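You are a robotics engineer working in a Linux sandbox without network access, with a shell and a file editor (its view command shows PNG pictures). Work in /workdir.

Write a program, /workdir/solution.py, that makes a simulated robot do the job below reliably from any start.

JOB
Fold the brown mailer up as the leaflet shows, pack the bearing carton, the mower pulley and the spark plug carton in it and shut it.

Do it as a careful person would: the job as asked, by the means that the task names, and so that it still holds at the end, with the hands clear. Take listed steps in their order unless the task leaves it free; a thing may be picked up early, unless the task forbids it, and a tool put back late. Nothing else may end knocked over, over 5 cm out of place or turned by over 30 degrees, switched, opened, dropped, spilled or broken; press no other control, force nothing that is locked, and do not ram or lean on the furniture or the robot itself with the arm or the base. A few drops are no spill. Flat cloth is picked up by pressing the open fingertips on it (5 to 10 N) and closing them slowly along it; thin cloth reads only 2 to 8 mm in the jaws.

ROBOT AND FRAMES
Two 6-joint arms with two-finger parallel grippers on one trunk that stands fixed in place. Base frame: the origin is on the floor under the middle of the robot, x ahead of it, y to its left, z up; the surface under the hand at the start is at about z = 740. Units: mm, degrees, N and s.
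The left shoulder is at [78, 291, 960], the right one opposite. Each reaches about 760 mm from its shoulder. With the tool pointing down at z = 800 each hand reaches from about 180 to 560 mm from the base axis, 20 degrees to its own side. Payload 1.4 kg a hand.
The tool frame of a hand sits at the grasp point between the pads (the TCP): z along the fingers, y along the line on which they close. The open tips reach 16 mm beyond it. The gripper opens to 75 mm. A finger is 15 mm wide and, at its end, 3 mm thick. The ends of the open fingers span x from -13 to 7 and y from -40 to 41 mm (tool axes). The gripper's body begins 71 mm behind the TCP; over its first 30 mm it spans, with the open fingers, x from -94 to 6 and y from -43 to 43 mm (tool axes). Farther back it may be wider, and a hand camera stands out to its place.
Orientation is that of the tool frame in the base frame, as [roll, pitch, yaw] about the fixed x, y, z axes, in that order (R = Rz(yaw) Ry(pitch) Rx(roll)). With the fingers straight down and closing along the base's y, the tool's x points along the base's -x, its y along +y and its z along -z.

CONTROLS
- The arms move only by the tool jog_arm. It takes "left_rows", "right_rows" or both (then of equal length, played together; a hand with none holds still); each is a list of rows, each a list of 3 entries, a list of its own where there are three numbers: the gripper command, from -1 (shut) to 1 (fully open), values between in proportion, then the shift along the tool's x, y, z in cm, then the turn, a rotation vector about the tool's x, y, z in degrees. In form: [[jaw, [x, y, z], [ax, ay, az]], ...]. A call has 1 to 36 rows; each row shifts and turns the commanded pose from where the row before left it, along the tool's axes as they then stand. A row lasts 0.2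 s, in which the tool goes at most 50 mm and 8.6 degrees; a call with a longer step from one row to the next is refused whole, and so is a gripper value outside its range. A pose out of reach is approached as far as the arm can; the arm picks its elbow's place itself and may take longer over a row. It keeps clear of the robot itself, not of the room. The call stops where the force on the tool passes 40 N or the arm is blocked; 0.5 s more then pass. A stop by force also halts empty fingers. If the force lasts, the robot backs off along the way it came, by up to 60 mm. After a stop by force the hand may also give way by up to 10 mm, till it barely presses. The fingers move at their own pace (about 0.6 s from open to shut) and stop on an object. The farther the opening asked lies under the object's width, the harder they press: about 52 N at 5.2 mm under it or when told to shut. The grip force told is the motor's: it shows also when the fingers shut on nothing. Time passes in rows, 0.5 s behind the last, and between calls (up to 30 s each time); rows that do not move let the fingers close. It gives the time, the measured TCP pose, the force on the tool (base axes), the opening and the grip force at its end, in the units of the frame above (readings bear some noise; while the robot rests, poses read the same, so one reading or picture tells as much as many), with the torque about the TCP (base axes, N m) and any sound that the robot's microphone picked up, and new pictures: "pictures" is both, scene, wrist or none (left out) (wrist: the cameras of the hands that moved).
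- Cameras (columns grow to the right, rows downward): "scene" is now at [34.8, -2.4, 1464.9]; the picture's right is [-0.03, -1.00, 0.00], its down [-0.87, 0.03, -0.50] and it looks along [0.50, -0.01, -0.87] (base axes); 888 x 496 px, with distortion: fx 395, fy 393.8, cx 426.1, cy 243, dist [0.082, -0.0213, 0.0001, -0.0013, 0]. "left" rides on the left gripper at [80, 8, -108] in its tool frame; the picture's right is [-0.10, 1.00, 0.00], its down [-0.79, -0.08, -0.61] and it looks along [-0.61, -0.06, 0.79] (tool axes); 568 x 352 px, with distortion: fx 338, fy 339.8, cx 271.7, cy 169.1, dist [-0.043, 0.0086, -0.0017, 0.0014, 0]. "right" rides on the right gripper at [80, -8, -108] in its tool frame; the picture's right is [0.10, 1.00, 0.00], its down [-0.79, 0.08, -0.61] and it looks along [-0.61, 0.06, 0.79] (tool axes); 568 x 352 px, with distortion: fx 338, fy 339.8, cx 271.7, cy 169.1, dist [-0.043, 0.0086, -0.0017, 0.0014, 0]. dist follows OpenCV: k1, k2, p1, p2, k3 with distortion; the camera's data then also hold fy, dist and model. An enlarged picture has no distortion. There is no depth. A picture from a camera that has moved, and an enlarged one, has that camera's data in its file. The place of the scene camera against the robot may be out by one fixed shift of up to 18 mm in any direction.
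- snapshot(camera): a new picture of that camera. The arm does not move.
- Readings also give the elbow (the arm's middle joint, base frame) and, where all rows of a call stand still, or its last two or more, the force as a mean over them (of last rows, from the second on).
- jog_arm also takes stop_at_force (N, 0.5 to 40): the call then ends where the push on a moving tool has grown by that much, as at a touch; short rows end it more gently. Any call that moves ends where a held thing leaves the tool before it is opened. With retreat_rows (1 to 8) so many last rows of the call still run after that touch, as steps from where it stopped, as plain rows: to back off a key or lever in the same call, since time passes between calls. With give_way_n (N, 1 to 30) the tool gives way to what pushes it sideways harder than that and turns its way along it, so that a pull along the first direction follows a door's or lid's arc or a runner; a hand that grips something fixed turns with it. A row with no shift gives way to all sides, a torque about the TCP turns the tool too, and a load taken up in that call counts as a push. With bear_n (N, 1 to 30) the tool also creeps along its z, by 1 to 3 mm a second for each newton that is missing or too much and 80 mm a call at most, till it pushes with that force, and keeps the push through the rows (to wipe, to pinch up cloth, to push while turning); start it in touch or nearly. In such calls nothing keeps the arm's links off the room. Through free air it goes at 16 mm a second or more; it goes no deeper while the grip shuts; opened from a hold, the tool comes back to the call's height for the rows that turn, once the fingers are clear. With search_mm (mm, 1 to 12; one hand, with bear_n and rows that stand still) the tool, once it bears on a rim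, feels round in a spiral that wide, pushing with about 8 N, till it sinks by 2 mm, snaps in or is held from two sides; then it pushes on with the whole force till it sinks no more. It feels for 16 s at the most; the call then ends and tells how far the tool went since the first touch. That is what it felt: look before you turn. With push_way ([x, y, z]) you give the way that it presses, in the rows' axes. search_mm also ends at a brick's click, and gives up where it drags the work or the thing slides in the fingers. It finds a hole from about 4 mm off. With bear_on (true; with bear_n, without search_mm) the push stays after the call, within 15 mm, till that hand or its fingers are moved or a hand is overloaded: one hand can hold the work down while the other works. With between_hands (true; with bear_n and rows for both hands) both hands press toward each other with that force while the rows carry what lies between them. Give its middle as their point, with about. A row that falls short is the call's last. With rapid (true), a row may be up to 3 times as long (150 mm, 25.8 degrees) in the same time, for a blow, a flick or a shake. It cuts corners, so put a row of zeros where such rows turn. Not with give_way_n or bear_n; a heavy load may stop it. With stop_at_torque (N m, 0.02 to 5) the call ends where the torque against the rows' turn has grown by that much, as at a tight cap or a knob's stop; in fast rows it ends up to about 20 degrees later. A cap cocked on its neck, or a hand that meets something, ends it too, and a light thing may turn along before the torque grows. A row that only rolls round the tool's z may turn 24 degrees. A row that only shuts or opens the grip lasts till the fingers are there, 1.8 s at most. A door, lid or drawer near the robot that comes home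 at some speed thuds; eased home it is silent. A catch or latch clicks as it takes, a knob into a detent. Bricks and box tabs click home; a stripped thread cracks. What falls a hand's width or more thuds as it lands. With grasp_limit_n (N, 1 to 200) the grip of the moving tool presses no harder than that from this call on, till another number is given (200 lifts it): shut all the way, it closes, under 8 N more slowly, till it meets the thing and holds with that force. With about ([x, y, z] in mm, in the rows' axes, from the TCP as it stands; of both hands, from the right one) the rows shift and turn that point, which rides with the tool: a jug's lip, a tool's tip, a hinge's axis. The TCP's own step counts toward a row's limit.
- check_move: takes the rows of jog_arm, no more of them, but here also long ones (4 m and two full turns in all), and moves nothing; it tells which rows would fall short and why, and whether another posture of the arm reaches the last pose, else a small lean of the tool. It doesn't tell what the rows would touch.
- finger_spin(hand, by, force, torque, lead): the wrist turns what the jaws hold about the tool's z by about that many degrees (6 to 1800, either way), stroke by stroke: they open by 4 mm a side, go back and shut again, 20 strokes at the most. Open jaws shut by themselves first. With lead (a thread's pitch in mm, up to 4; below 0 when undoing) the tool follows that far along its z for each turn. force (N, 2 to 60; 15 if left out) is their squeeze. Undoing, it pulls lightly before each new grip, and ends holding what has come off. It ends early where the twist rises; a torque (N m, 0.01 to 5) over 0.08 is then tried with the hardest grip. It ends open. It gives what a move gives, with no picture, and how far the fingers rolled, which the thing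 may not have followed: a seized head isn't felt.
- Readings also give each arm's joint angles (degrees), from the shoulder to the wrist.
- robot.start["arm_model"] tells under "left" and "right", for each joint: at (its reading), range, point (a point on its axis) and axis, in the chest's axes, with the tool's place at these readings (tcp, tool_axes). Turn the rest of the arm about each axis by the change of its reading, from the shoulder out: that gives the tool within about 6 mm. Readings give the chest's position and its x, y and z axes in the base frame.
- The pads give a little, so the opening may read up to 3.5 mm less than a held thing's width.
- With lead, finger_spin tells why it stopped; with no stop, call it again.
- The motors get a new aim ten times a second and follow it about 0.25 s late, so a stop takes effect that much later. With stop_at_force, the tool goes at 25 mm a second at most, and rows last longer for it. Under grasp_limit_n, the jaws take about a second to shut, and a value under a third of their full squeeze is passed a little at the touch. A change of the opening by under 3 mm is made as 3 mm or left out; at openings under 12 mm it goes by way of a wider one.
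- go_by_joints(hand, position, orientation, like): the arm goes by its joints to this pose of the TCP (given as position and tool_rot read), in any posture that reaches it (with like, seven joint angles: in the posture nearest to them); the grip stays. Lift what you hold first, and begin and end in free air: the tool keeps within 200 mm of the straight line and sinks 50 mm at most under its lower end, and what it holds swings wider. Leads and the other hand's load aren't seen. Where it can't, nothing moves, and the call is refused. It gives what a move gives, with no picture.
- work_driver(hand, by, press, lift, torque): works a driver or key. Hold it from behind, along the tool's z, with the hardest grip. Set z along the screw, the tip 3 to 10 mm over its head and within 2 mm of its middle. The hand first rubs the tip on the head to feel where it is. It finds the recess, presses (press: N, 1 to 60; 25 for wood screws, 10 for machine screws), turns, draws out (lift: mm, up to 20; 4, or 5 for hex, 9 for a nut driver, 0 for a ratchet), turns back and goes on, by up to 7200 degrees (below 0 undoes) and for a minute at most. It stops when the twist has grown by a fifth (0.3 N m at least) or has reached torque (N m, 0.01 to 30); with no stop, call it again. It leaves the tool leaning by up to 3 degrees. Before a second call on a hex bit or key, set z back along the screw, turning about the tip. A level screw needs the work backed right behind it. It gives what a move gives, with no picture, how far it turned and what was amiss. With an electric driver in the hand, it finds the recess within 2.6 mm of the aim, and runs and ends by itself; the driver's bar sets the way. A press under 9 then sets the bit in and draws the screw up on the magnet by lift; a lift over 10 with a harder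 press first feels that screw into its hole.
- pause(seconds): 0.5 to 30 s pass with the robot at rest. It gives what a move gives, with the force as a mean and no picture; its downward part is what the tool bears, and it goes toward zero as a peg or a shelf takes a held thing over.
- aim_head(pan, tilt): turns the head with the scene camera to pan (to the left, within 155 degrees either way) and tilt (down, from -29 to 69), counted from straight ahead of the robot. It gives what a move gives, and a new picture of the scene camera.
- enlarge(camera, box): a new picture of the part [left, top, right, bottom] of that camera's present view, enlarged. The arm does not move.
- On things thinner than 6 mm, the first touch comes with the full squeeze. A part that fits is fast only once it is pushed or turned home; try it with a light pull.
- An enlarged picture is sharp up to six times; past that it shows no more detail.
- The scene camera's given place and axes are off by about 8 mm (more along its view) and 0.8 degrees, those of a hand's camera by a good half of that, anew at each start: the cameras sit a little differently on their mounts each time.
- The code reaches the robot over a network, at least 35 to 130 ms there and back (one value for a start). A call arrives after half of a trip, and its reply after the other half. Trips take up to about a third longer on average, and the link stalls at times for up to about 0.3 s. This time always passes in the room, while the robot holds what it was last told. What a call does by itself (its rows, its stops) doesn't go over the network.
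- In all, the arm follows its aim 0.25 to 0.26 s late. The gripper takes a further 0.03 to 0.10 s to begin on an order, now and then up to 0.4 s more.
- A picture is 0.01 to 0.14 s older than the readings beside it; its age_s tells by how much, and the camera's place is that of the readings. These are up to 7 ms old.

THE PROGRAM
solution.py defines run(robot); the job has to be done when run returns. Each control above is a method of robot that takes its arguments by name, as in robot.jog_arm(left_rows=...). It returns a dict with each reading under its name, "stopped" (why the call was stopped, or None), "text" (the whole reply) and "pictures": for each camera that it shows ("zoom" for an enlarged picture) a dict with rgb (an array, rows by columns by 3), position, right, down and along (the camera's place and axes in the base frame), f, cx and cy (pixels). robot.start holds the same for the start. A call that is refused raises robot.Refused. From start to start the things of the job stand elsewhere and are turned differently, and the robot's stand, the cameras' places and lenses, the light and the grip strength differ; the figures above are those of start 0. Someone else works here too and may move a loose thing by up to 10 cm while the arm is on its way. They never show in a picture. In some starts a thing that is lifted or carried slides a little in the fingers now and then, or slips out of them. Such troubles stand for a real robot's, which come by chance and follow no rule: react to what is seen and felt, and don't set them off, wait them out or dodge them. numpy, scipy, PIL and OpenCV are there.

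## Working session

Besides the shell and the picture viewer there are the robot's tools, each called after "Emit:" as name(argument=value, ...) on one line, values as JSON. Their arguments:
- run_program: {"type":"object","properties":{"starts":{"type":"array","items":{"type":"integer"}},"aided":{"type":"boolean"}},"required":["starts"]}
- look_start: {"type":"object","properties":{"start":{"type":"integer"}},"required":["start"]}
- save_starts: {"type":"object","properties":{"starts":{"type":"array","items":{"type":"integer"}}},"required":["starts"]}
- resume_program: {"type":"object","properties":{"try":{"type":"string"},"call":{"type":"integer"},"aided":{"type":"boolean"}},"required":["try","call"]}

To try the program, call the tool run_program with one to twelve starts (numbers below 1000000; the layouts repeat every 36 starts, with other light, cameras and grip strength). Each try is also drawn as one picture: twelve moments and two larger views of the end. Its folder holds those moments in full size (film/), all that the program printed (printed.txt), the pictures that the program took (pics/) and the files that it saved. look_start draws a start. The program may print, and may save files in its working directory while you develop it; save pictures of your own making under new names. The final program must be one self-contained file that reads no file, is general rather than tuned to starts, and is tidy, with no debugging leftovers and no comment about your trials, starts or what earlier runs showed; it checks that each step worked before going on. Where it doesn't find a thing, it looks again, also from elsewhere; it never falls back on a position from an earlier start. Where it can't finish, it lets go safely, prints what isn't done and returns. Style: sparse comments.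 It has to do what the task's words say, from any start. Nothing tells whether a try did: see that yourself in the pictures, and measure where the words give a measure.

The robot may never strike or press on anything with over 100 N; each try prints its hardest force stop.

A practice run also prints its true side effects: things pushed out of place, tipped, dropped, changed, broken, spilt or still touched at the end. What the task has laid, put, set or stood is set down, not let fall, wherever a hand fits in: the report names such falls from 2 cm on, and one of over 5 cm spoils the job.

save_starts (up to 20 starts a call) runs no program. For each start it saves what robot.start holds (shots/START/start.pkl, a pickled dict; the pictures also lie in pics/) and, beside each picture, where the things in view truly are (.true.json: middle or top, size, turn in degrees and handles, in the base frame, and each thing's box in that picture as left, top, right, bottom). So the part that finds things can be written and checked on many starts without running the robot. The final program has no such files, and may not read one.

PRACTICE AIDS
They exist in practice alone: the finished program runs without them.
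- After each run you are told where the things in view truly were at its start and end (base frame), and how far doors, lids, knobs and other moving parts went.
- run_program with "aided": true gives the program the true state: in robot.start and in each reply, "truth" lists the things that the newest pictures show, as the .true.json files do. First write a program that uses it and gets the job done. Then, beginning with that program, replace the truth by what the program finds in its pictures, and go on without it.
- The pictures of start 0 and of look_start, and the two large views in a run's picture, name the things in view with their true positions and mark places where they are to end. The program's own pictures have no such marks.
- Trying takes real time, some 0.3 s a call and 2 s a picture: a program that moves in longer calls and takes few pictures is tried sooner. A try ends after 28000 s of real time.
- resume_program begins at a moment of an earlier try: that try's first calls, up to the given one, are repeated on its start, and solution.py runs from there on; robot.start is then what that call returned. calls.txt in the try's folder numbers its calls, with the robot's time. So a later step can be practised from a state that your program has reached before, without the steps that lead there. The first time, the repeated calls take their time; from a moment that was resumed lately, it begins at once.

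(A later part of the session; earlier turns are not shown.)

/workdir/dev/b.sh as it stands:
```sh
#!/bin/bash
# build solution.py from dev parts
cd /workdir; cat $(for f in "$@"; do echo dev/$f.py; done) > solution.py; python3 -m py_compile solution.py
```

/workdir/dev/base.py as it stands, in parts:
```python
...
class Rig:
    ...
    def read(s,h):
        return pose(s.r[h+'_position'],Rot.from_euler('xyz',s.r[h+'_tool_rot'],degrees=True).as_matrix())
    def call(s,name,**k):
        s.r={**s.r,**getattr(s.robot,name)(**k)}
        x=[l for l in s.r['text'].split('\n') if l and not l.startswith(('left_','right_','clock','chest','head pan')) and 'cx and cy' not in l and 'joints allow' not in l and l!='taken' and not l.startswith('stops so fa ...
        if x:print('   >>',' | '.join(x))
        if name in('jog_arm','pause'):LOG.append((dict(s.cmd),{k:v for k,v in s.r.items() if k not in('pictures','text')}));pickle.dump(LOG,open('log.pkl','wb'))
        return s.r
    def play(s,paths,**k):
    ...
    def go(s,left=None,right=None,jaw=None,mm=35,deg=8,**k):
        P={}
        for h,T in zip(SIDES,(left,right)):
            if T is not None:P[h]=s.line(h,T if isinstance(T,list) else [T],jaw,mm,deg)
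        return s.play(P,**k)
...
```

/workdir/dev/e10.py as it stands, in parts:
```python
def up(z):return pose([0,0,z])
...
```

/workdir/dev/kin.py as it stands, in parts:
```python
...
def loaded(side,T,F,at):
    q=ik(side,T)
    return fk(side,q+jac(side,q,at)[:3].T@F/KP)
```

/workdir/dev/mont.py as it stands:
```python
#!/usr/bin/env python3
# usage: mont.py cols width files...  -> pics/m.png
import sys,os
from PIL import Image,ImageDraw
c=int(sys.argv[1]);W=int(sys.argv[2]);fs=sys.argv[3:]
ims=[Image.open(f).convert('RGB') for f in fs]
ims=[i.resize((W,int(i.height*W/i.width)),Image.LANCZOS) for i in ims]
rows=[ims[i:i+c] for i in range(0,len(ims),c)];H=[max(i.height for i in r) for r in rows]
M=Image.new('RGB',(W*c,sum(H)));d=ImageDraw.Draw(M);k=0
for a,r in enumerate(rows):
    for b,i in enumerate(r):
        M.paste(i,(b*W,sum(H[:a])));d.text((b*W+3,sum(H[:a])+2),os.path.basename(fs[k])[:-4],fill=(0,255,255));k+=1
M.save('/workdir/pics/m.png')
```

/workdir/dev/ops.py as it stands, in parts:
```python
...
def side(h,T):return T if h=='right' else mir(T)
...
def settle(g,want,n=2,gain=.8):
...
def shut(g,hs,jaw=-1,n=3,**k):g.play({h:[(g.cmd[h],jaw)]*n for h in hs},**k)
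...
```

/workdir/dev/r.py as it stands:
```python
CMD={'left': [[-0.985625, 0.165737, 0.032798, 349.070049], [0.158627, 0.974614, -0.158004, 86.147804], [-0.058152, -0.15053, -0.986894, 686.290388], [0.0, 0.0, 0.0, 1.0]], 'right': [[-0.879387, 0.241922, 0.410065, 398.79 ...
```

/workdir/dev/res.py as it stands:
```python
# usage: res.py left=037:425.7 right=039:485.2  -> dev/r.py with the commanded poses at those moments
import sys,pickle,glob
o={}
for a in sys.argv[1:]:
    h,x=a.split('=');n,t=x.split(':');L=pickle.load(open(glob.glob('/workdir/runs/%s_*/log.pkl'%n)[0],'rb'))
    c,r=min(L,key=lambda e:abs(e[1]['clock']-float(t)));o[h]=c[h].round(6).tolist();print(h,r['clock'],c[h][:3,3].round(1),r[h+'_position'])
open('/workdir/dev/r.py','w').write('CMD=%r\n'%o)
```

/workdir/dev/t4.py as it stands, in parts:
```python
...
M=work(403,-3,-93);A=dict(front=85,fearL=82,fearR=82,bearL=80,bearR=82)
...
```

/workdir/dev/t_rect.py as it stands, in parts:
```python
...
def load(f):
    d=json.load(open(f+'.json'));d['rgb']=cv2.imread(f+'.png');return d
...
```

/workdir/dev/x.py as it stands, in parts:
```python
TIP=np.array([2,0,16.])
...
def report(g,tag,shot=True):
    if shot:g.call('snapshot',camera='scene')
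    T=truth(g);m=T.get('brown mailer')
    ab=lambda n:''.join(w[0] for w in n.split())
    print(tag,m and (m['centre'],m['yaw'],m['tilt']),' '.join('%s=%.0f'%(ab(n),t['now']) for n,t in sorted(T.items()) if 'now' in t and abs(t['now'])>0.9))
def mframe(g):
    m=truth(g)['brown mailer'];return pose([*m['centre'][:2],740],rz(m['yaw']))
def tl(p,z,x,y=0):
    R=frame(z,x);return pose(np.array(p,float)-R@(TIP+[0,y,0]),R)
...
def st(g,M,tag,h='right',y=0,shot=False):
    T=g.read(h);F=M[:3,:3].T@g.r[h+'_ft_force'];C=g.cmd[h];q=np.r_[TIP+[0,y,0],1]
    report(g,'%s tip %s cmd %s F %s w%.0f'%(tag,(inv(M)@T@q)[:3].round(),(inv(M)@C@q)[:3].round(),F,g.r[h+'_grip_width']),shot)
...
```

```bash
cd /workdir; tail -n 3 runs/040_start7/calls.txt; cat > dev/e11.py <<'E'
def pix(c,X):
    X=np.asarray(X)-c['position'];d=X@c['along'];return c['cx']+c['f']*(X@c['right'])/d,c['cy']+c['f']*(X@c['down'])/d
def zoom(g,cam,X,r=50):
    c=g.call('snapshot',camera=cam)['pictures'][cam];x,y=pix(c,X);print('zoom at',x,y)
    g.call('enlarge',camera=cam,box=[int(x-r*1.4),int(y-r),int(x+r*1.4),int(y+r)])
def run(robot):
    g=Rig(robot);report(g,'start');M=mframe(g);h='right';S=lambda T:M@side(h,T)
    U=g.read('left');g.go(left=U,mm=10,deg=3);shut(g,['left'],-.2)
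    V=M@tl([-25,-25,50],[.15,0,-1],[-1,0,0])
    g.go(left=[up(80)@U,up(40)@V,V],jaw=.6);settle(g,{'left':V});report(g,'view')
    X=(M@[101,-33,3,1])[:3]
    zoom(g,'left',X)
    g.play({h:[(g.cmd[h],-1)]*3},grasp_limit_n=200);st(g,M,'shut',h);zoom(g,'left',X)
    g.go(right=loaded(h,g.read(h),[0,0,-25],TIP),mm=6);st(g,M,'down',h);zoom(g,'left',X)
E
python3 dev/res.py left=040:510 right=040:510; dev/b.sh kin model r base x ops e10 e11;  python3 - <<'E'
import pickle
L=pickle.load(open('/workdir/runs/040_start7/log.pkl','rb'))
for c,r in L:
    t={x['name'].replace('brown mailer ',''):x.get('now') for x in r['truth'] if 'now' in x}
    print(r['clock'],r['right_grip_width'],r['right_finger_force'],[t.get(k) for k in('right outer wall','right wall top','right inner wall','front wall','back wall')])
E
```

```text
188 507.5 s jog_arm
189 508.9 s jog_arm
190 510.3 s jog_arm
left 510.3 [457.1 118.5 742.4] [473.3, 109.4, 771.4]
right 510.3 [398.8 -99.7 777.3] [402.4, -93.1, 778.4]
488.4 26.3 0.7 [89.0, 63.4, 97.5, 82.3, 82.3]
490.2 26.3 1.1 [89.0, 65.7, 95.3, 82.5, 82.4]
491.4 26.3 0.1 [88.9, 67.1, 94.2, 82.6, 82.5]
492.2 26.3 0.9 [88.9, 67.6, 93.6, 82.6, 82.6]
493.0 26.3 1.1 [88.9, 68.1, 93.1, 82.7, 82.6]
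495.0 26.2 0.8 [88.9, 69.5, 92.0, 82.8, 82.8]
495.8 26.2 0.7 [88.9, 69.8, 91.6, 82.8, 82.8]
496.6 26.2 0.5 [88.9, 70.1, 91.4, 82.8, 82.8]
500.0 26.2 0.3 [88.9, 70.9, 91.9, 82.9, 82.8]
502.3 26.2 0.5 [88.9, 71.1, 91.7, 82.9, 82.9]
503.5 16.8 1.9 [89.3, 72.0, 99.4, 83.0, 83.0]
504.9 8.8 51.7 [89.9, 69.7, 110.3, 83.1, 83.1]
506.1 8.7 51.8 [89.9, 69.8, 110.3, 83.1, 83.2]
507.5 25.8 0.5 [89.1, 71.5, 96.7, 83.1, 83.1]
508.9 8.8 52.5 [89.9, 69.7, 110.3, 83.1, 83.2]
510.3 25.9 0.5 [89.1, 72.2, 95.8, 83.1, 83.2]
```

Emit:
resume_program(try="runs/040_start7", call=190, aided=true)

```text
start 7: the program ran to its end; ended at 522 s after 15 calls; force stops 0; side effects: spares box right side is still touched; spares box right inner is still touched; picture: runs/041_start7/film.png
truly, at the start (base frame, mm): brown mailer middle [367.0, -46.0, 741.0], turned -90.0 degrees; bearing carton middle [418.0, 270.0, 748.0], turned 34.0 degrees; brown mailer inside top [371.0, -46.0, 743.0], turned -90.0 degrees; mower pulley middle [452.0, -342.0, 748.0], turned -23.0 degrees; spark plug carton middle [492.0, 403.0, 749.0], turned -170.0 degrees; brown mailer left inner wall middle [368.0, 169.0, 741.0], turned to 0.0 degrees (shut 90.0, open 0.0); brown mailer right front ear middle [268.0, -180.0, 741.0], turned to -0.0 degrees (shut 90.0, open 0.0); brown mailer right outer wall middle [367.0, -188.0, 741.0], turned to 0.0 degrees (shut 90.0, open 0.0); brown mailer front wall middle [268.0, -45.0, 741.0], turned to 0.0 degrees (shut 90.0, open 0.0); brown mailer left wall top middle [368.0, 133.0, 741.0], turned to 0.0 degrees (shut 90.0, open 0.0); brown mailer right wall top middle [366.0, -225.0, 741.0], turned to 0.0 degrees (shut 90.0, open 0.0); brown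 mailer left outer wall middle [368.0, 96.0, 741.0], turned to 0.0 degrees (shut 90.0, open 0.0); brown mailer left front ear middle [269.0, 90.0, 741.0], turned to -0.0 degrees (shut 90.0, open 0.0); brown mailer right inner wall middle [366.0, -261.0, 741.0], turned to 0.0 degrees (shut 90.0, open 0.0); brown mailer right back ear middle [465.0, -181.0, 741.0], turned to 0.0 degrees (shut 90.0, open 0.0); brown mailer back wall middle [467.0, -46.0, 741.0], turned to -0.0 degrees (shut 90.0, open 0.0)
truly, at the end (base frame, mm): brown mailer middle [448.0, -3.0, 744.0], turned -109.0 degrees; bearing carton middle [427.0, 300.0, 748.0], turned 36.0 degrees; brown mailer inside top [452.0, -4.0, 746.0], turned -109.0 degrees; mower pulley middle [452.0, -342.0, 748.0], turned -23.0 degrees; brown mailer right outer wall middle [413.0, -106.0, 775.0], turned to 89.9 degrees (shut 90.0, open 0.0); brown mailer right inner wall middle [415.0, -100.0, 778.0], turned to 108.9 degrees (shut 90.0, open 0.0); brown mailer right front ear middle [376.0, -90.0, 777.0], turned to 89.6 degrees (shut 90.0, open 0.0); brown mailer right wall top middle [414.0, -104.0, 810.0], turned to 71.2 degrees (shut 90.0, open 0.0); brown mailer right back ear middle [452.0, -116.0, 777.0], turned to 89.6 degrees (shut 90.0, open 0.0); brown mailer left front ear middle [445.0, 113.0, 783.0], turned to 82.2 degrees (shut 90.0, open 0.0); brown mailer front wall middle [382.0, 19.0, 777.0], turned to 83.7 degrees (shut 90.0, open 0.0); brown mailer left back ear middle [523.0, 88.0, 783.0], turned to 78.7 degrees (shut 90.0, open 0.0); brown mailer lid middle [525.0, -33.0, 875.0], turned to -1.2 degrees (shut 90.0, open 0.0); brown mailer left lid wing middle [565.0, 83.0, 880.0], turned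 to 0.1 degrees (shut 90.0, open 0.0); brown mailer back wall middle [515.0, -26.0, 778.0], turned to 83.7 degrees (shut 90.0, open 0.0); brown mailer left outer wall middle [495.0, 132.0, 748.0], turned to -0.2 degrees (shut 90.0, open 0.0)
truly, parts that move: brown mailer left inner wall turns from 90 (shut) to 0 (open) degrees: 0 at the start, 0 to 0.4 on the way, 0.3 at the end; brown mailer right front ear turns from 90 (shut) to 0 (open) degrees: -0 at the start, -0 to 90 on the way, 89.6 at the end; brown mailer right outer wall turns from 90 (shut) to 0 (open) degrees: 0 at the start, 0 to 89.9 on the way, 89.9 at the end; brown mailer front wall turns from 90 (shut) to 0 (open) degrees: 0 at the start, 0 to 83.7 on the way, 83.7 at the end; brown mailer left wall top turns from 90 (shut) to 0 (open) degrees: 0 at the start, 0 to 0.4 on the way, 0.3 at the end; brown mailer right wall top turns from 90 (shut) to 0 (open) degrees: 0 at the start, 0 to 76 on the way, 71.2 at the end; brown mailer left outer wall turns from 90 (shut) to 0 (open) degrees: 0 at the start, -0.2 to 0.1 on the way, -0.2 at the end; brown mailer left front ear turns from 90 (shut) to 0 (open) degrees: -0 at the start, -0 to 85.3 on the way, 82.2 at the end
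start ([441.0, 0.0, 741.0], -107.0, 0) bw=83 fw=83 lfe=82 l=-3 rfe=89 riw=96 rlw=-10 row=89 rwt=72
   >> left hand out of reach, approached as far as the arm can: row 12 (row 12: the arm would meet the other arm; short by 5.0 mm and 6.0 degrees)
STOP None
   >> left hand out of reach, approached as far as the arm can: row 1 (row 1: the arm would meet the other arm; short by 14.0 mm and 8.0 degrees)
STOP None
   >> left hand out of reach, approached as far as the arm can: row 1 (row 1: the arm would meet the other arm; short by 14.0 mm and 8.0 degrees)
STOP None
view ([442.0, -7.0, 741.0], -106.0, 0) bw=83 fw=83 lbe=79 lfe=82 l=-2 rfe=89 riw=87 rlw=-10 row=89 rwt=76
zoom at 173.98643418578712 190.66947315548958
shut tip [101.  -6.  23.] cmd [107.  -6.  22.] F [ 0.  -0.4  1.6] w8 ([449.0, -3.0, 744.0], -109.0, 2) bw=84 fw=84 lbe=79 lfe=82 l=-1 rbe=90 rfe=90 riw=109 row=90 rwt=71
zoom at 174.30441284125774 190.63559278400584
   >> right hand out of reach, approached as far as the arm can: row 2 (row 2: the arm would meet the other arm; short by 5.0 mm and 1.0 degrees)
STOP None
down tip [101.  -6.  23.] cmd [111. -10.  19.] F [-1.9  0.8  3.1] w8 ([448.0, -3.0, 744.0], -109.0, 2) bw=84 fw=84 lbe=79 lfe=82 l=-1 rbe=90 rfe=90 riw=109 row=90 rwt=71
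zoom at 174.3586858071517 190.56804618994687
```

```bash
cd /workdir; ls runs/041_start7/pics; ls dev
```

```text
228_scene.json
228_scene.png
234_scene.json
234_scene.png
235_left.json
235_left.png
236_zoom.json
236_zoom.png
238_left.json
238_left.png
239_zoom.json
239_zoom.png
241_left.json
241_left.png
242_zoom.json
242_zoom.png
b.sh
base.py
clear.py
e1.py
e10.py
e11.py
e12.py
e13.py
e2.py
e3.py
e4.py
e5.py
e6.py
e7.py
e8.py
e9.py
kin.py
model.py
mont.py
ops.py
ov.py
r.py
res.py
t1.py
t2.py
t3.py
t4.py
t_cm.py
t_cm2.py
t_rect.py
x.py
```

```bash
cd /workdir; python dev/mont.py 2 700 runs/041_start7/pics/235_left.png runs/041_start7/pics/236_zoom.png runs/041_start7/pics/239_zoom.png runs/041_start7/pics/242_zoom.png; cat dev/ops.py; cat dev/base.py; cat dev/x.py
```

```text
def lean(t,f=0):return [-sind(t)*cosd(f),sind(f),-cosd(t)*cosd(f)]
R=lambda p,t=12,f=0:tl(p,lean(t,f),[0,-1,0],-37.5)
def both(g,M,Ts,**k):g.go(left=[M@mir(T) for T in Ts],right=[M@T for T in Ts],**k)
def edge_cmd(a,r,N,Ft=1.5):
    F=np.array([-N*cosd(a)-Ft*sind(a),-N*sind(a)+Ft*cosd(a)])/[.27,.45]
    return r*cosd(a)+F[0],r*sind(a)+F[1]+3
def lift_pair(g,M,c,r,v,N=8,t=12,f=0,top=60):
    e=c+r
    def P(a):
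        x,w=edge_cmd(a,r,N);return R([c+x,v,w],t,f)
    both(g,M,[R([e+15,v,70],t,f),R([e+15,v,20],t,f)],jaw=1);at2(g,M,R([e+15,v,20],t,f))
    both(g,M,[R([e+12,v,-4],t,f),R([e-N/.27,v,-4],t,f)]+[P(a) for a in range(0,top+1,5)],mm=7);report(g,'up')
    both(g,M,[R([c+r*cosd(top-5)+8,v,r*sind(top-5)-5],t,f),R([e+15,v,45],t,f),R([e+15,v,60],t,f)],mm=10);report(g,'pair')
def drag(g,M,W):
    P=lambda w:tl([80,0,w],lean(20,10),[0,-1,0])
    both(g,M,[P(80),P(25)],jaw=-1);both(g,M,[P(-8)],mm=8)
    q=np.r_[TIP,1];tips=lambda:np.array([(g.read(h)@q)[:2] for h in SIDES]);a=tips()
    D=W@inv(M);goal=a@D[:2,:2].T+D[:2,3]
    g.go(left=W@mir(P(-8)),right=W@P(-8),mm=12,deg=3)
    e=goal-tips();print('drag err',e.ravel())
    g.go(left=pose([*e[0],0])@g.cmd['left'],right=pose([*e[1],0])@g.cmd['right'],mm=6);print('drag err',(goal-tips()).ravel())
    g.go(**{h:[pose([*(g.read(h)[:2,3]-g.cmd[h][:2,3]),z])@g.cmd[h] for z in (12,70)] for h in SIDES},mm=15);report(g,'dragged')
def hold(g,h,T,n=14):
    g.go(**{h:[pose([0,0,12])@T,pose([0,0,-3])@T]},mm=7,jaw=-1)
    U=g.read(h);U=pose([0,0,U[2,3]-T[2,3]])@T
    g.go(**{h:loaded(h,U,[0,0,-n],TIP)},mm=8,deg=2)
def unhold(g,h,T):
    g.go(**{h:[T,pose([0,0,60])@T]},mm=15,deg=3)
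def grip(g,h,T,side,k0=1,k1=0,**k):
    g.play({h:[(T@pose([0,side*37.5*c,0]),2*c-1) for c in list(np.linspace(k0,k1,6)[1:])+[k1]*2]},**k)
def EG(s,th,ph,f,y=0,u=139,h=38):
    n='bear' if s>0 else 'fear';ang={'back' if s>0 else 'front':th,n+'R':ph}
    return place(n+'R',ang)@tl([u,s*(66.5+h),1.5],[-cosd(f),-s*sind(f),0],[s*sind(f),-cosd(f),0],y)
def side(h,T):return T if h=='right' else mir(T)
def st2(g,M,tag,shot=True):
    q=np.r_[TIP,1];o=''
    for h in SIDES:
        T=g.read(h);C=g.cmd[h];o+=' %s e%s r%s w%.0f'%(h[0],(M[:3,:3].T@((T-C)@q)[:3]).round(),(M[:3,:3].T@rvec(T[:3,:3]@C[:3,:3].T)).round(),g.r[h+'_grip_width'])
    report(g,tag+o.replace('.','').replace('  ',' ')+' |',shot)
def settle(g,want,n=2,gain=.8):
    for _ in range(n):
        P={}
        for h,T in want.items():
            U=g.read(h);C=g.cmd[h];dp=T[:3,3]-U[:3,3];dr=rvec(T[:3,:3]@U[:3,:3].T)
            if np.linalg.norm(dp)>1.5 or np.linalg.norm(dr)>1.2:P[h]=pose(C[:3,3]+gain*dp,rotv(gain*dr)@C[:3,:3])
        if not P:break
        g.go(**P)
    g.cmd.update(want)
def shut(g,hs,jaw=-1,n=3,**k):g.play({h:[(g.cmd[h],jaw)]*n for h in hs},**k)
def at2(g,M,T):settle(g,{h:M@side(h,T) for h in SIDES})
def ang(g,M=None):
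    T=truth(g);M=mframe(g) if M is None else M;A={}
    nm={'front wall':'front','back wall':'back','lid':'lid','tuck flap':'tuck'}
    for s,S in(('left','L'),('right','R')):nm.update({s+' front ear':'fear'+S,s+' back ear':'bear'+S,s+' lid wing':'wing'+S,s+' outer wall':'outer'+S,s+' wall top':'top'+S,s+' inner wall':'inner'+S})
    return {nm[n]:t['now'] for n,t in T.items() if n in nm and 'now' in t}
import pickle,re
LOG=[]
SIDES=('left','right')
np.set_printoptions(precision=1,suppress=True,linewidth=200)
def lerp(A,B,t):
    return pose(A[:3,3]+t*(B[:3,3]-A[:3,3]),A[:3,:3]@rotv(t*rvec(A[:3,:3].T@B[:3,:3])))
class Rig:
    def __init__(s,robot):
        s.robot=robot;s.r=robot.start
        s.cmd={h:s.read(h) for h in SIDES};s.jaw={h:s.r[h+'_grip_width']/37.5-1 for h in SIDES}
        s.cmd.update({h:np.array(T) for h,T in globals().get('CMD',{}).items()})
    def read(s,h):
        return pose(s.r[h+'_position'],Rot.from_euler('xyz',s.r[h+'_tool_rot'],degrees=True).as_matrix())
    def call(s,name,**k):
        s.r={**s.r,**getattr(s.robot,name)(**k)}
        x=[l for l in s.r['text'].split('\n') if l and not l.startswith(('left_','right_','clock','chest','head pan')) and 'cx and cy' not in l and 'joints allow' not in l and l!='taken' and not l.startswith('stops so far')]
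        if x:print('   >>',' | '.join(x))
        if name in('jog_arm','pause'):LOG.append((dict(s.cmd),{k:v for k,v in s.r.items() if k not in('pictures','text')}));pickle.dump(LOG,open('log.pkl','wb'))
        return s.r
    def play(s,paths,**k):
        n=max(len(p) for p in paths.values());first={h:(s.cmd[h],s.jaw[h]) for h in paths}
        for i in range(0,n,36):
            a={}
            for h,p in paths.items():
                p=p+[p[-1]]*(n-len(p));rows=[]
                for T,j in p[i:i+36]:
                    D=inv(s.cmd[h])@T;rows.append([float(j),(D[:3,3]/10).tolist(),rvec(D[:3,:3]).tolist()]);s.cmd[h]=T;s.jaw[h]=j
                a[h+'_rows']=rows
            kk=dict(k)
            if i+36<n:kk.pop('pictures',None)
            s.call('jog_arm',**a,**kk)
            if s.r['stopped'] and 'left the tool' in s.r['stopped']:
                k0=i+int(re.search(r'row (\d+)',s.r['stopped'])[1])-1;rest={}
                for h,p in paths.items():
                    s.cmd[h]=s.read(h);q=p[min(k0,len(p)-1):]
                    rest[h]=(s.line(h,[q[0][0]],q[0][1],20),q[1:])
                m=max(len(a) for a,b in rest.values())
                return s.play({h:a+[a[-1]]*(m-len(a))+b for h,(a,b) in rest.items()},**k)
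            if s.r['stopped'] or 'out of reach' in s.r['text']:
                print('STOP',s.r['stopped'])
                m=re.search(r'can: rows? (\d+)',s.r['text'])
                for h,p in paths.items():
                    if m and not s.r['stopped']:
                        k=i+int(m[1])-1;k-=(h+' hand out of reach') in s.r['text']
                        s.cmd[h],s.jaw[h]=p[min(k,len(p)-1)] if k>=0 else first[h]
                    else:s.cmd[h]=s.read(h)
                break
        return s.r
    def line(s,h,Ts,jaw=None,mm=35,deg=8,start=None):
        A=s.cmd[h] if start is None else start;out=[];jaw=s.jaw[h] if jaw is None else jaw
        for B in Ts:
            n=max(1,int(np.ceil(max(np.linalg.norm(B[:3,3]-A[:3,3])/mm,np.linalg.norm(rvec(A[:3,:3].T@B[:3,:3]))/deg))))
            out+=[(lerp(A,B,(i+1)/n),jaw) for i in range(n)];A=B
        return out
    def go(s,left=None,right=None,jaw=None,mm=35,deg=8,**k):
        P={}
        for h,T in zip(SIDES,(left,right)):
            if T is not None:P[h]=s.line(h,T if isinstance(T,list) else [T],jaw,mm,deg)
        return s.play(P,**k)
    def show(s,tag='',hs=SIDES):
        for h in hs:
            T=s.read(h);C=s.cmd[h]
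            print(tag,h[0],'t%.1f'%s.r['clock'],'p',T[:3,3],'err',T[:3,3]-C[:3,3],rvec(T[:3,:3]@C[:3,:3].T),'F',np.array(s.r[h+'_ft_force']),'w',s.r[h+'_grip_width'])
TIP=np.array([2,0,16.])
def truth(g):
    return {t['name'].replace('brown mailer ',''):t for t in g.r.get('truth',[])}
def report(g,tag,shot=True):
    if shot:g.call('snapshot',camera='scene')
    T=truth(g);m=T.get('brown mailer')
    ab=lambda n:''.join(w[0] for w in n.split())
    print(tag,m and (m['centre'],m['yaw'],m['tilt']),' '.join('%s=%.0f'%(ab(n),t['now']) for n,t in sorted(T.items()) if 'now' in t and abs(t['now'])>0.9))
def mframe(g):
    m=truth(g)['brown mailer'];return pose([*m['centre'][:2],740],rz(m['yaw']))
def tl(p,z,x,y=0):
    R=frame(z,x);return pose(np.array(p,float)-R@(TIP+[0,y,0]),R)
def tool(M,p,z,x):return M@tl(p,z,x)
def wall(s,a):return about([0,s*66.5,1.5],rx(s*a))
def flap(u,a):return about([u,0,1.5],ry(-a))
def lidh(a):return about([0,133.2,1.5],rx(a))
def mir(T):return np.diag([-1.,1,1,1])@T@np.diag([1.,-1,1,1])
def st(g,M,tag,h='right',y=0,shot=False):
    T=g.read(h);F=M[:3,:3].T@g.r[h+'_ft_force'];C=g.cmd[h];q=np.r_[TIP+[0,y,0],1]
    report(g,'%s tip %s cmd %s F %s w%.0f'%(tag,(inv(M)@T@q)[:3].round(),(inv(M)@C@q)[:3].round(),F,g.r[h+'_grip_width']),shot)
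def bear(g,h,n=25):
    g.go(**{h:[g.cmd[h]]*8},bear_n=n,bear_on=True,push_way=(g.cmd[h][:3,:3].T@[0,0,-1]).tolist())
```

View /workdir/pics/m.png

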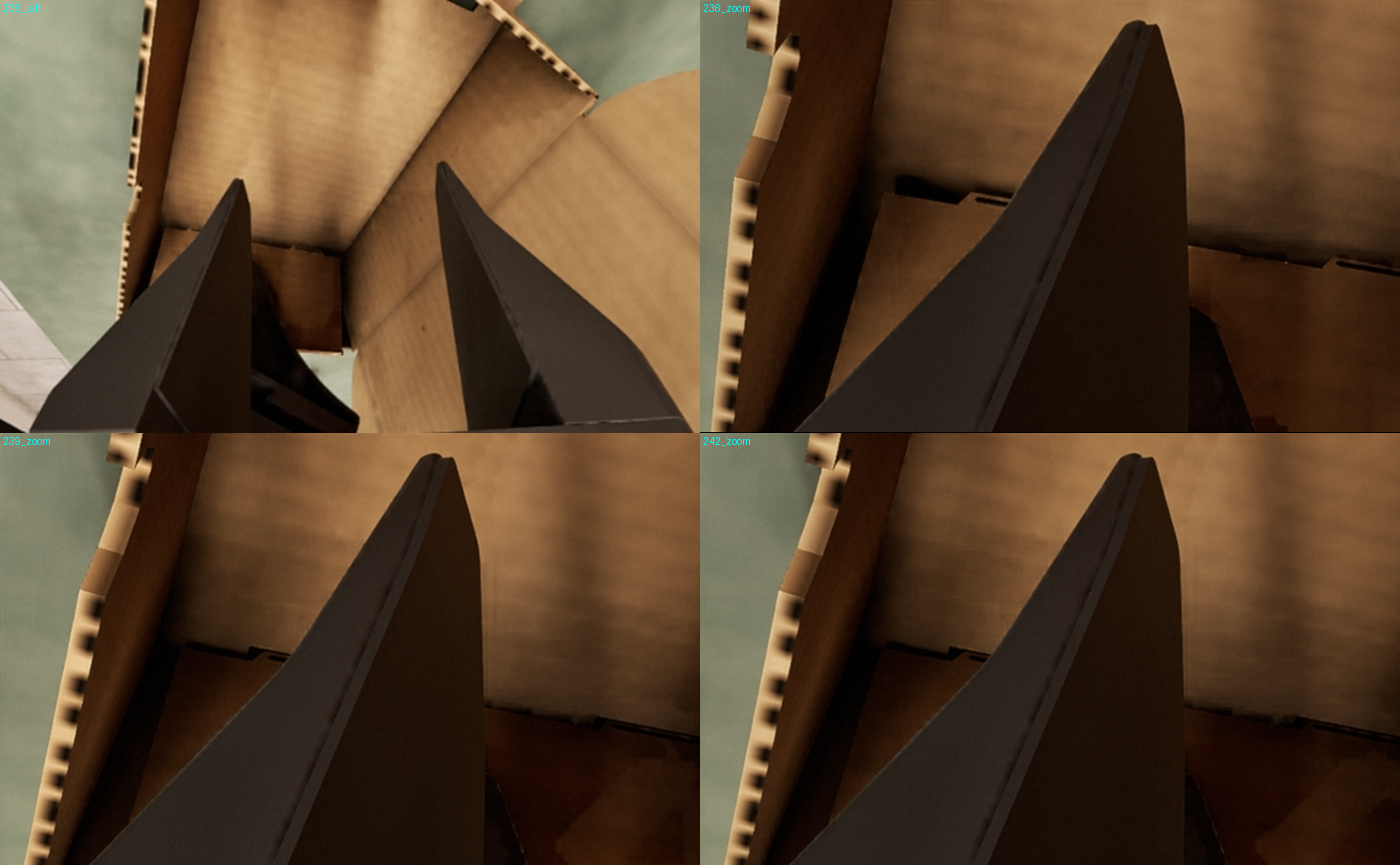

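```bash
cd /workdir; python - <<'E'
import cv2,numpy as np
out=[]
for n in('236','239','242'):
    a=cv2.imread(f'runs/041_start7/pics/{n}_zoom.png');print(a.shape)
    h,w=a.shape[:2]
    a=(255*(a/255.)**.5).astype('uint8')
    c=a[int(h*.33):int(h*.75),int(w*.18):]
    out.append(cv2.resize(c,None,fx=1400/c.shape[1],fy=1400/c.shape[1],interpolation=cv2.INTER_CUBIC))
cv2.imwrite('pics/m.png',np.vstack(out))
E
cat dev/model.py; tail -20 runs/041_start7/printed.txt | cut -c1-330
```

```text
(351, 568, 3)
(351, 568, 3)
(351, 568, 3)
def sind(a):return np.sin(np.radians(a))
def cosd(a):return np.cos(np.radians(a))
def about(p,R):
    p=np.array(p,float);return pose(p-R@p,R)
def _sym(half):return half+[(-u,v) for u,v in half[::-1]]
def _flip(poly,su,sv=1):return [(su*u,sv*v) for u,v in poly]
_EAR=[(105,70),(163,70),(167.3,74.4),(167.3,115.5),(142,129.3),(105,132)]
_WING=[(97,136.3),(106.5,137.6),(115,141.6),(124.6,148.9),(136.8,162.4),(147,177.2),(154.6,191.4),(154.6,235.5),(97,256)]
_INNER=[(182.1,-64),(247.3,-60.7),(247.3,-50),(250.5,-47),(250.5,-23),(247.3,-20.5),(247.3,20.5),(250.5,23),(250.5,47),(247.3,50),(247.3,60.7),(182.1,64)]
# name: (parent, hinge point, hinge axis, outline on the flat blank)
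PANELS={'base':(None,None,None,_sym([(108.2,-66.5),(108.2,66.5)])),
 'front':('base',(0,-66.5),(-1,0),_sym([(3,-122.5),(8,-126),(11,-133.2),(105,-133.2),(105,-66.5)])),
 'back':('base',(0,66.5),(1,0),_sym([(105,66.5),(105,133.2)])),
 'lid':('back',(0,133.2),(1,0),_sym([(97,133.2),(97,263)])),
 'tuck':('lid',(0,263),(1,0),_sym([(92.3,263),(92.3,301),(90.5,310),(86,316.5),(79,321),(70,322.7)]))}
for _n,_s in (('L',-1),('R',1)):
    PANELS.update({'fear'+_n:('front',(_s*105,0),(0,-_s),_flip(_EAR,_s,-1)),'bear'+_n:('back',(_s*105,0),(0,-_s),_flip(_EAR,_s)),
     'wing'+_n:('lid',(_s*97,0),(0,-_s),_flip(_WING,_s)),
     'outer'+_n:('base',(_s*108.2,0),(0,-_s),_flip([(108.2,-67.5),(175.3,-67.5),(175.3,67.5),(108.2,67.5)],_s)),
     'top'+_n:('outer'+_n,(_s*175.3,0),(0,-_s),_flip([(175.3,-64.3),(182.1,-64),(182.1,64),(175.3,64.3)],_s)),
     'inner'+_n:('top'+_n,(_s*182.1,0),(0,-_s),_flip(_INNER,_s))})
def hinge(n,a):
    _,p,ax,_=PANELS[n];return about([*p,1.5],rotv(np.array([*ax,0])*a))
def place(n,ang):
    par=PANELS[n][0]
    return np.eye(4) if par is None else place(par,ang)@hinge(n,ang.get(n,0))
start ([441.0, 0.0, 741.0], -107.0, 0) bw=83 fw=83 lfe=82 l=-3 rfe=89 riw=96 rlw=-10 row=89 rwt=72
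   >> left hand out of reach, approached as far as the arm can: row 12 (row 12: the arm would meet the other arm; short by 5.0 mm and 6.0 degrees)
STOP None
   >> left hand out of reach, approached as far as the arm can: row 1 (row 1: the arm would meet the other arm; short by 14.0 mm and 8.0 degrees)
STOP None
   >> left hand out of reach, approached as far as the arm can: row 1 (row 1: the arm would meet the other arm; short by 14.0 mm and 8.0 degrees)
STOP None
view ([442.0, -7.0, 741.0], -106.0, 0) bw=83 fw=83 lbe=79 lfe=82 l=-2 rfe=89 riw=87 rlw=-10 row=89 rwt=76
zoom at 173.98643418578712 190.66947315548958
shut tip [101.  -6.  23.] cmd [107.  -6.  22.] F [ 0.  -0.4  1.6] w8 ([449.0, -3.0, 744.0], -109.0, 2) bw=84 fw=84 lbe=79 lfe=82 l=-1 rbe=90 rfe=90 riw=109 row=90 rwt=71
zoom at 174.30441284125774 190.63559278400584
   >> right hand out of reach, approached as far as the arm can: row 2 (row 2: the arm would meet the other arm; short by 5.0 mm and 1.0 degrees)
STOP None
down tip [101.  -6.  23.] cmd [111. -10.  19.] F [-1.9  0.8  3.1] w8 ([448.0, -3.0, 744.0], -109.0, 2) bw=84 fw=84 lbe=79 lfe=82 l=-1 rbe=90 rfe=90 riw=109 row=90 rwt=71
zoom at 174.3586858071517 190.56804618994687
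```

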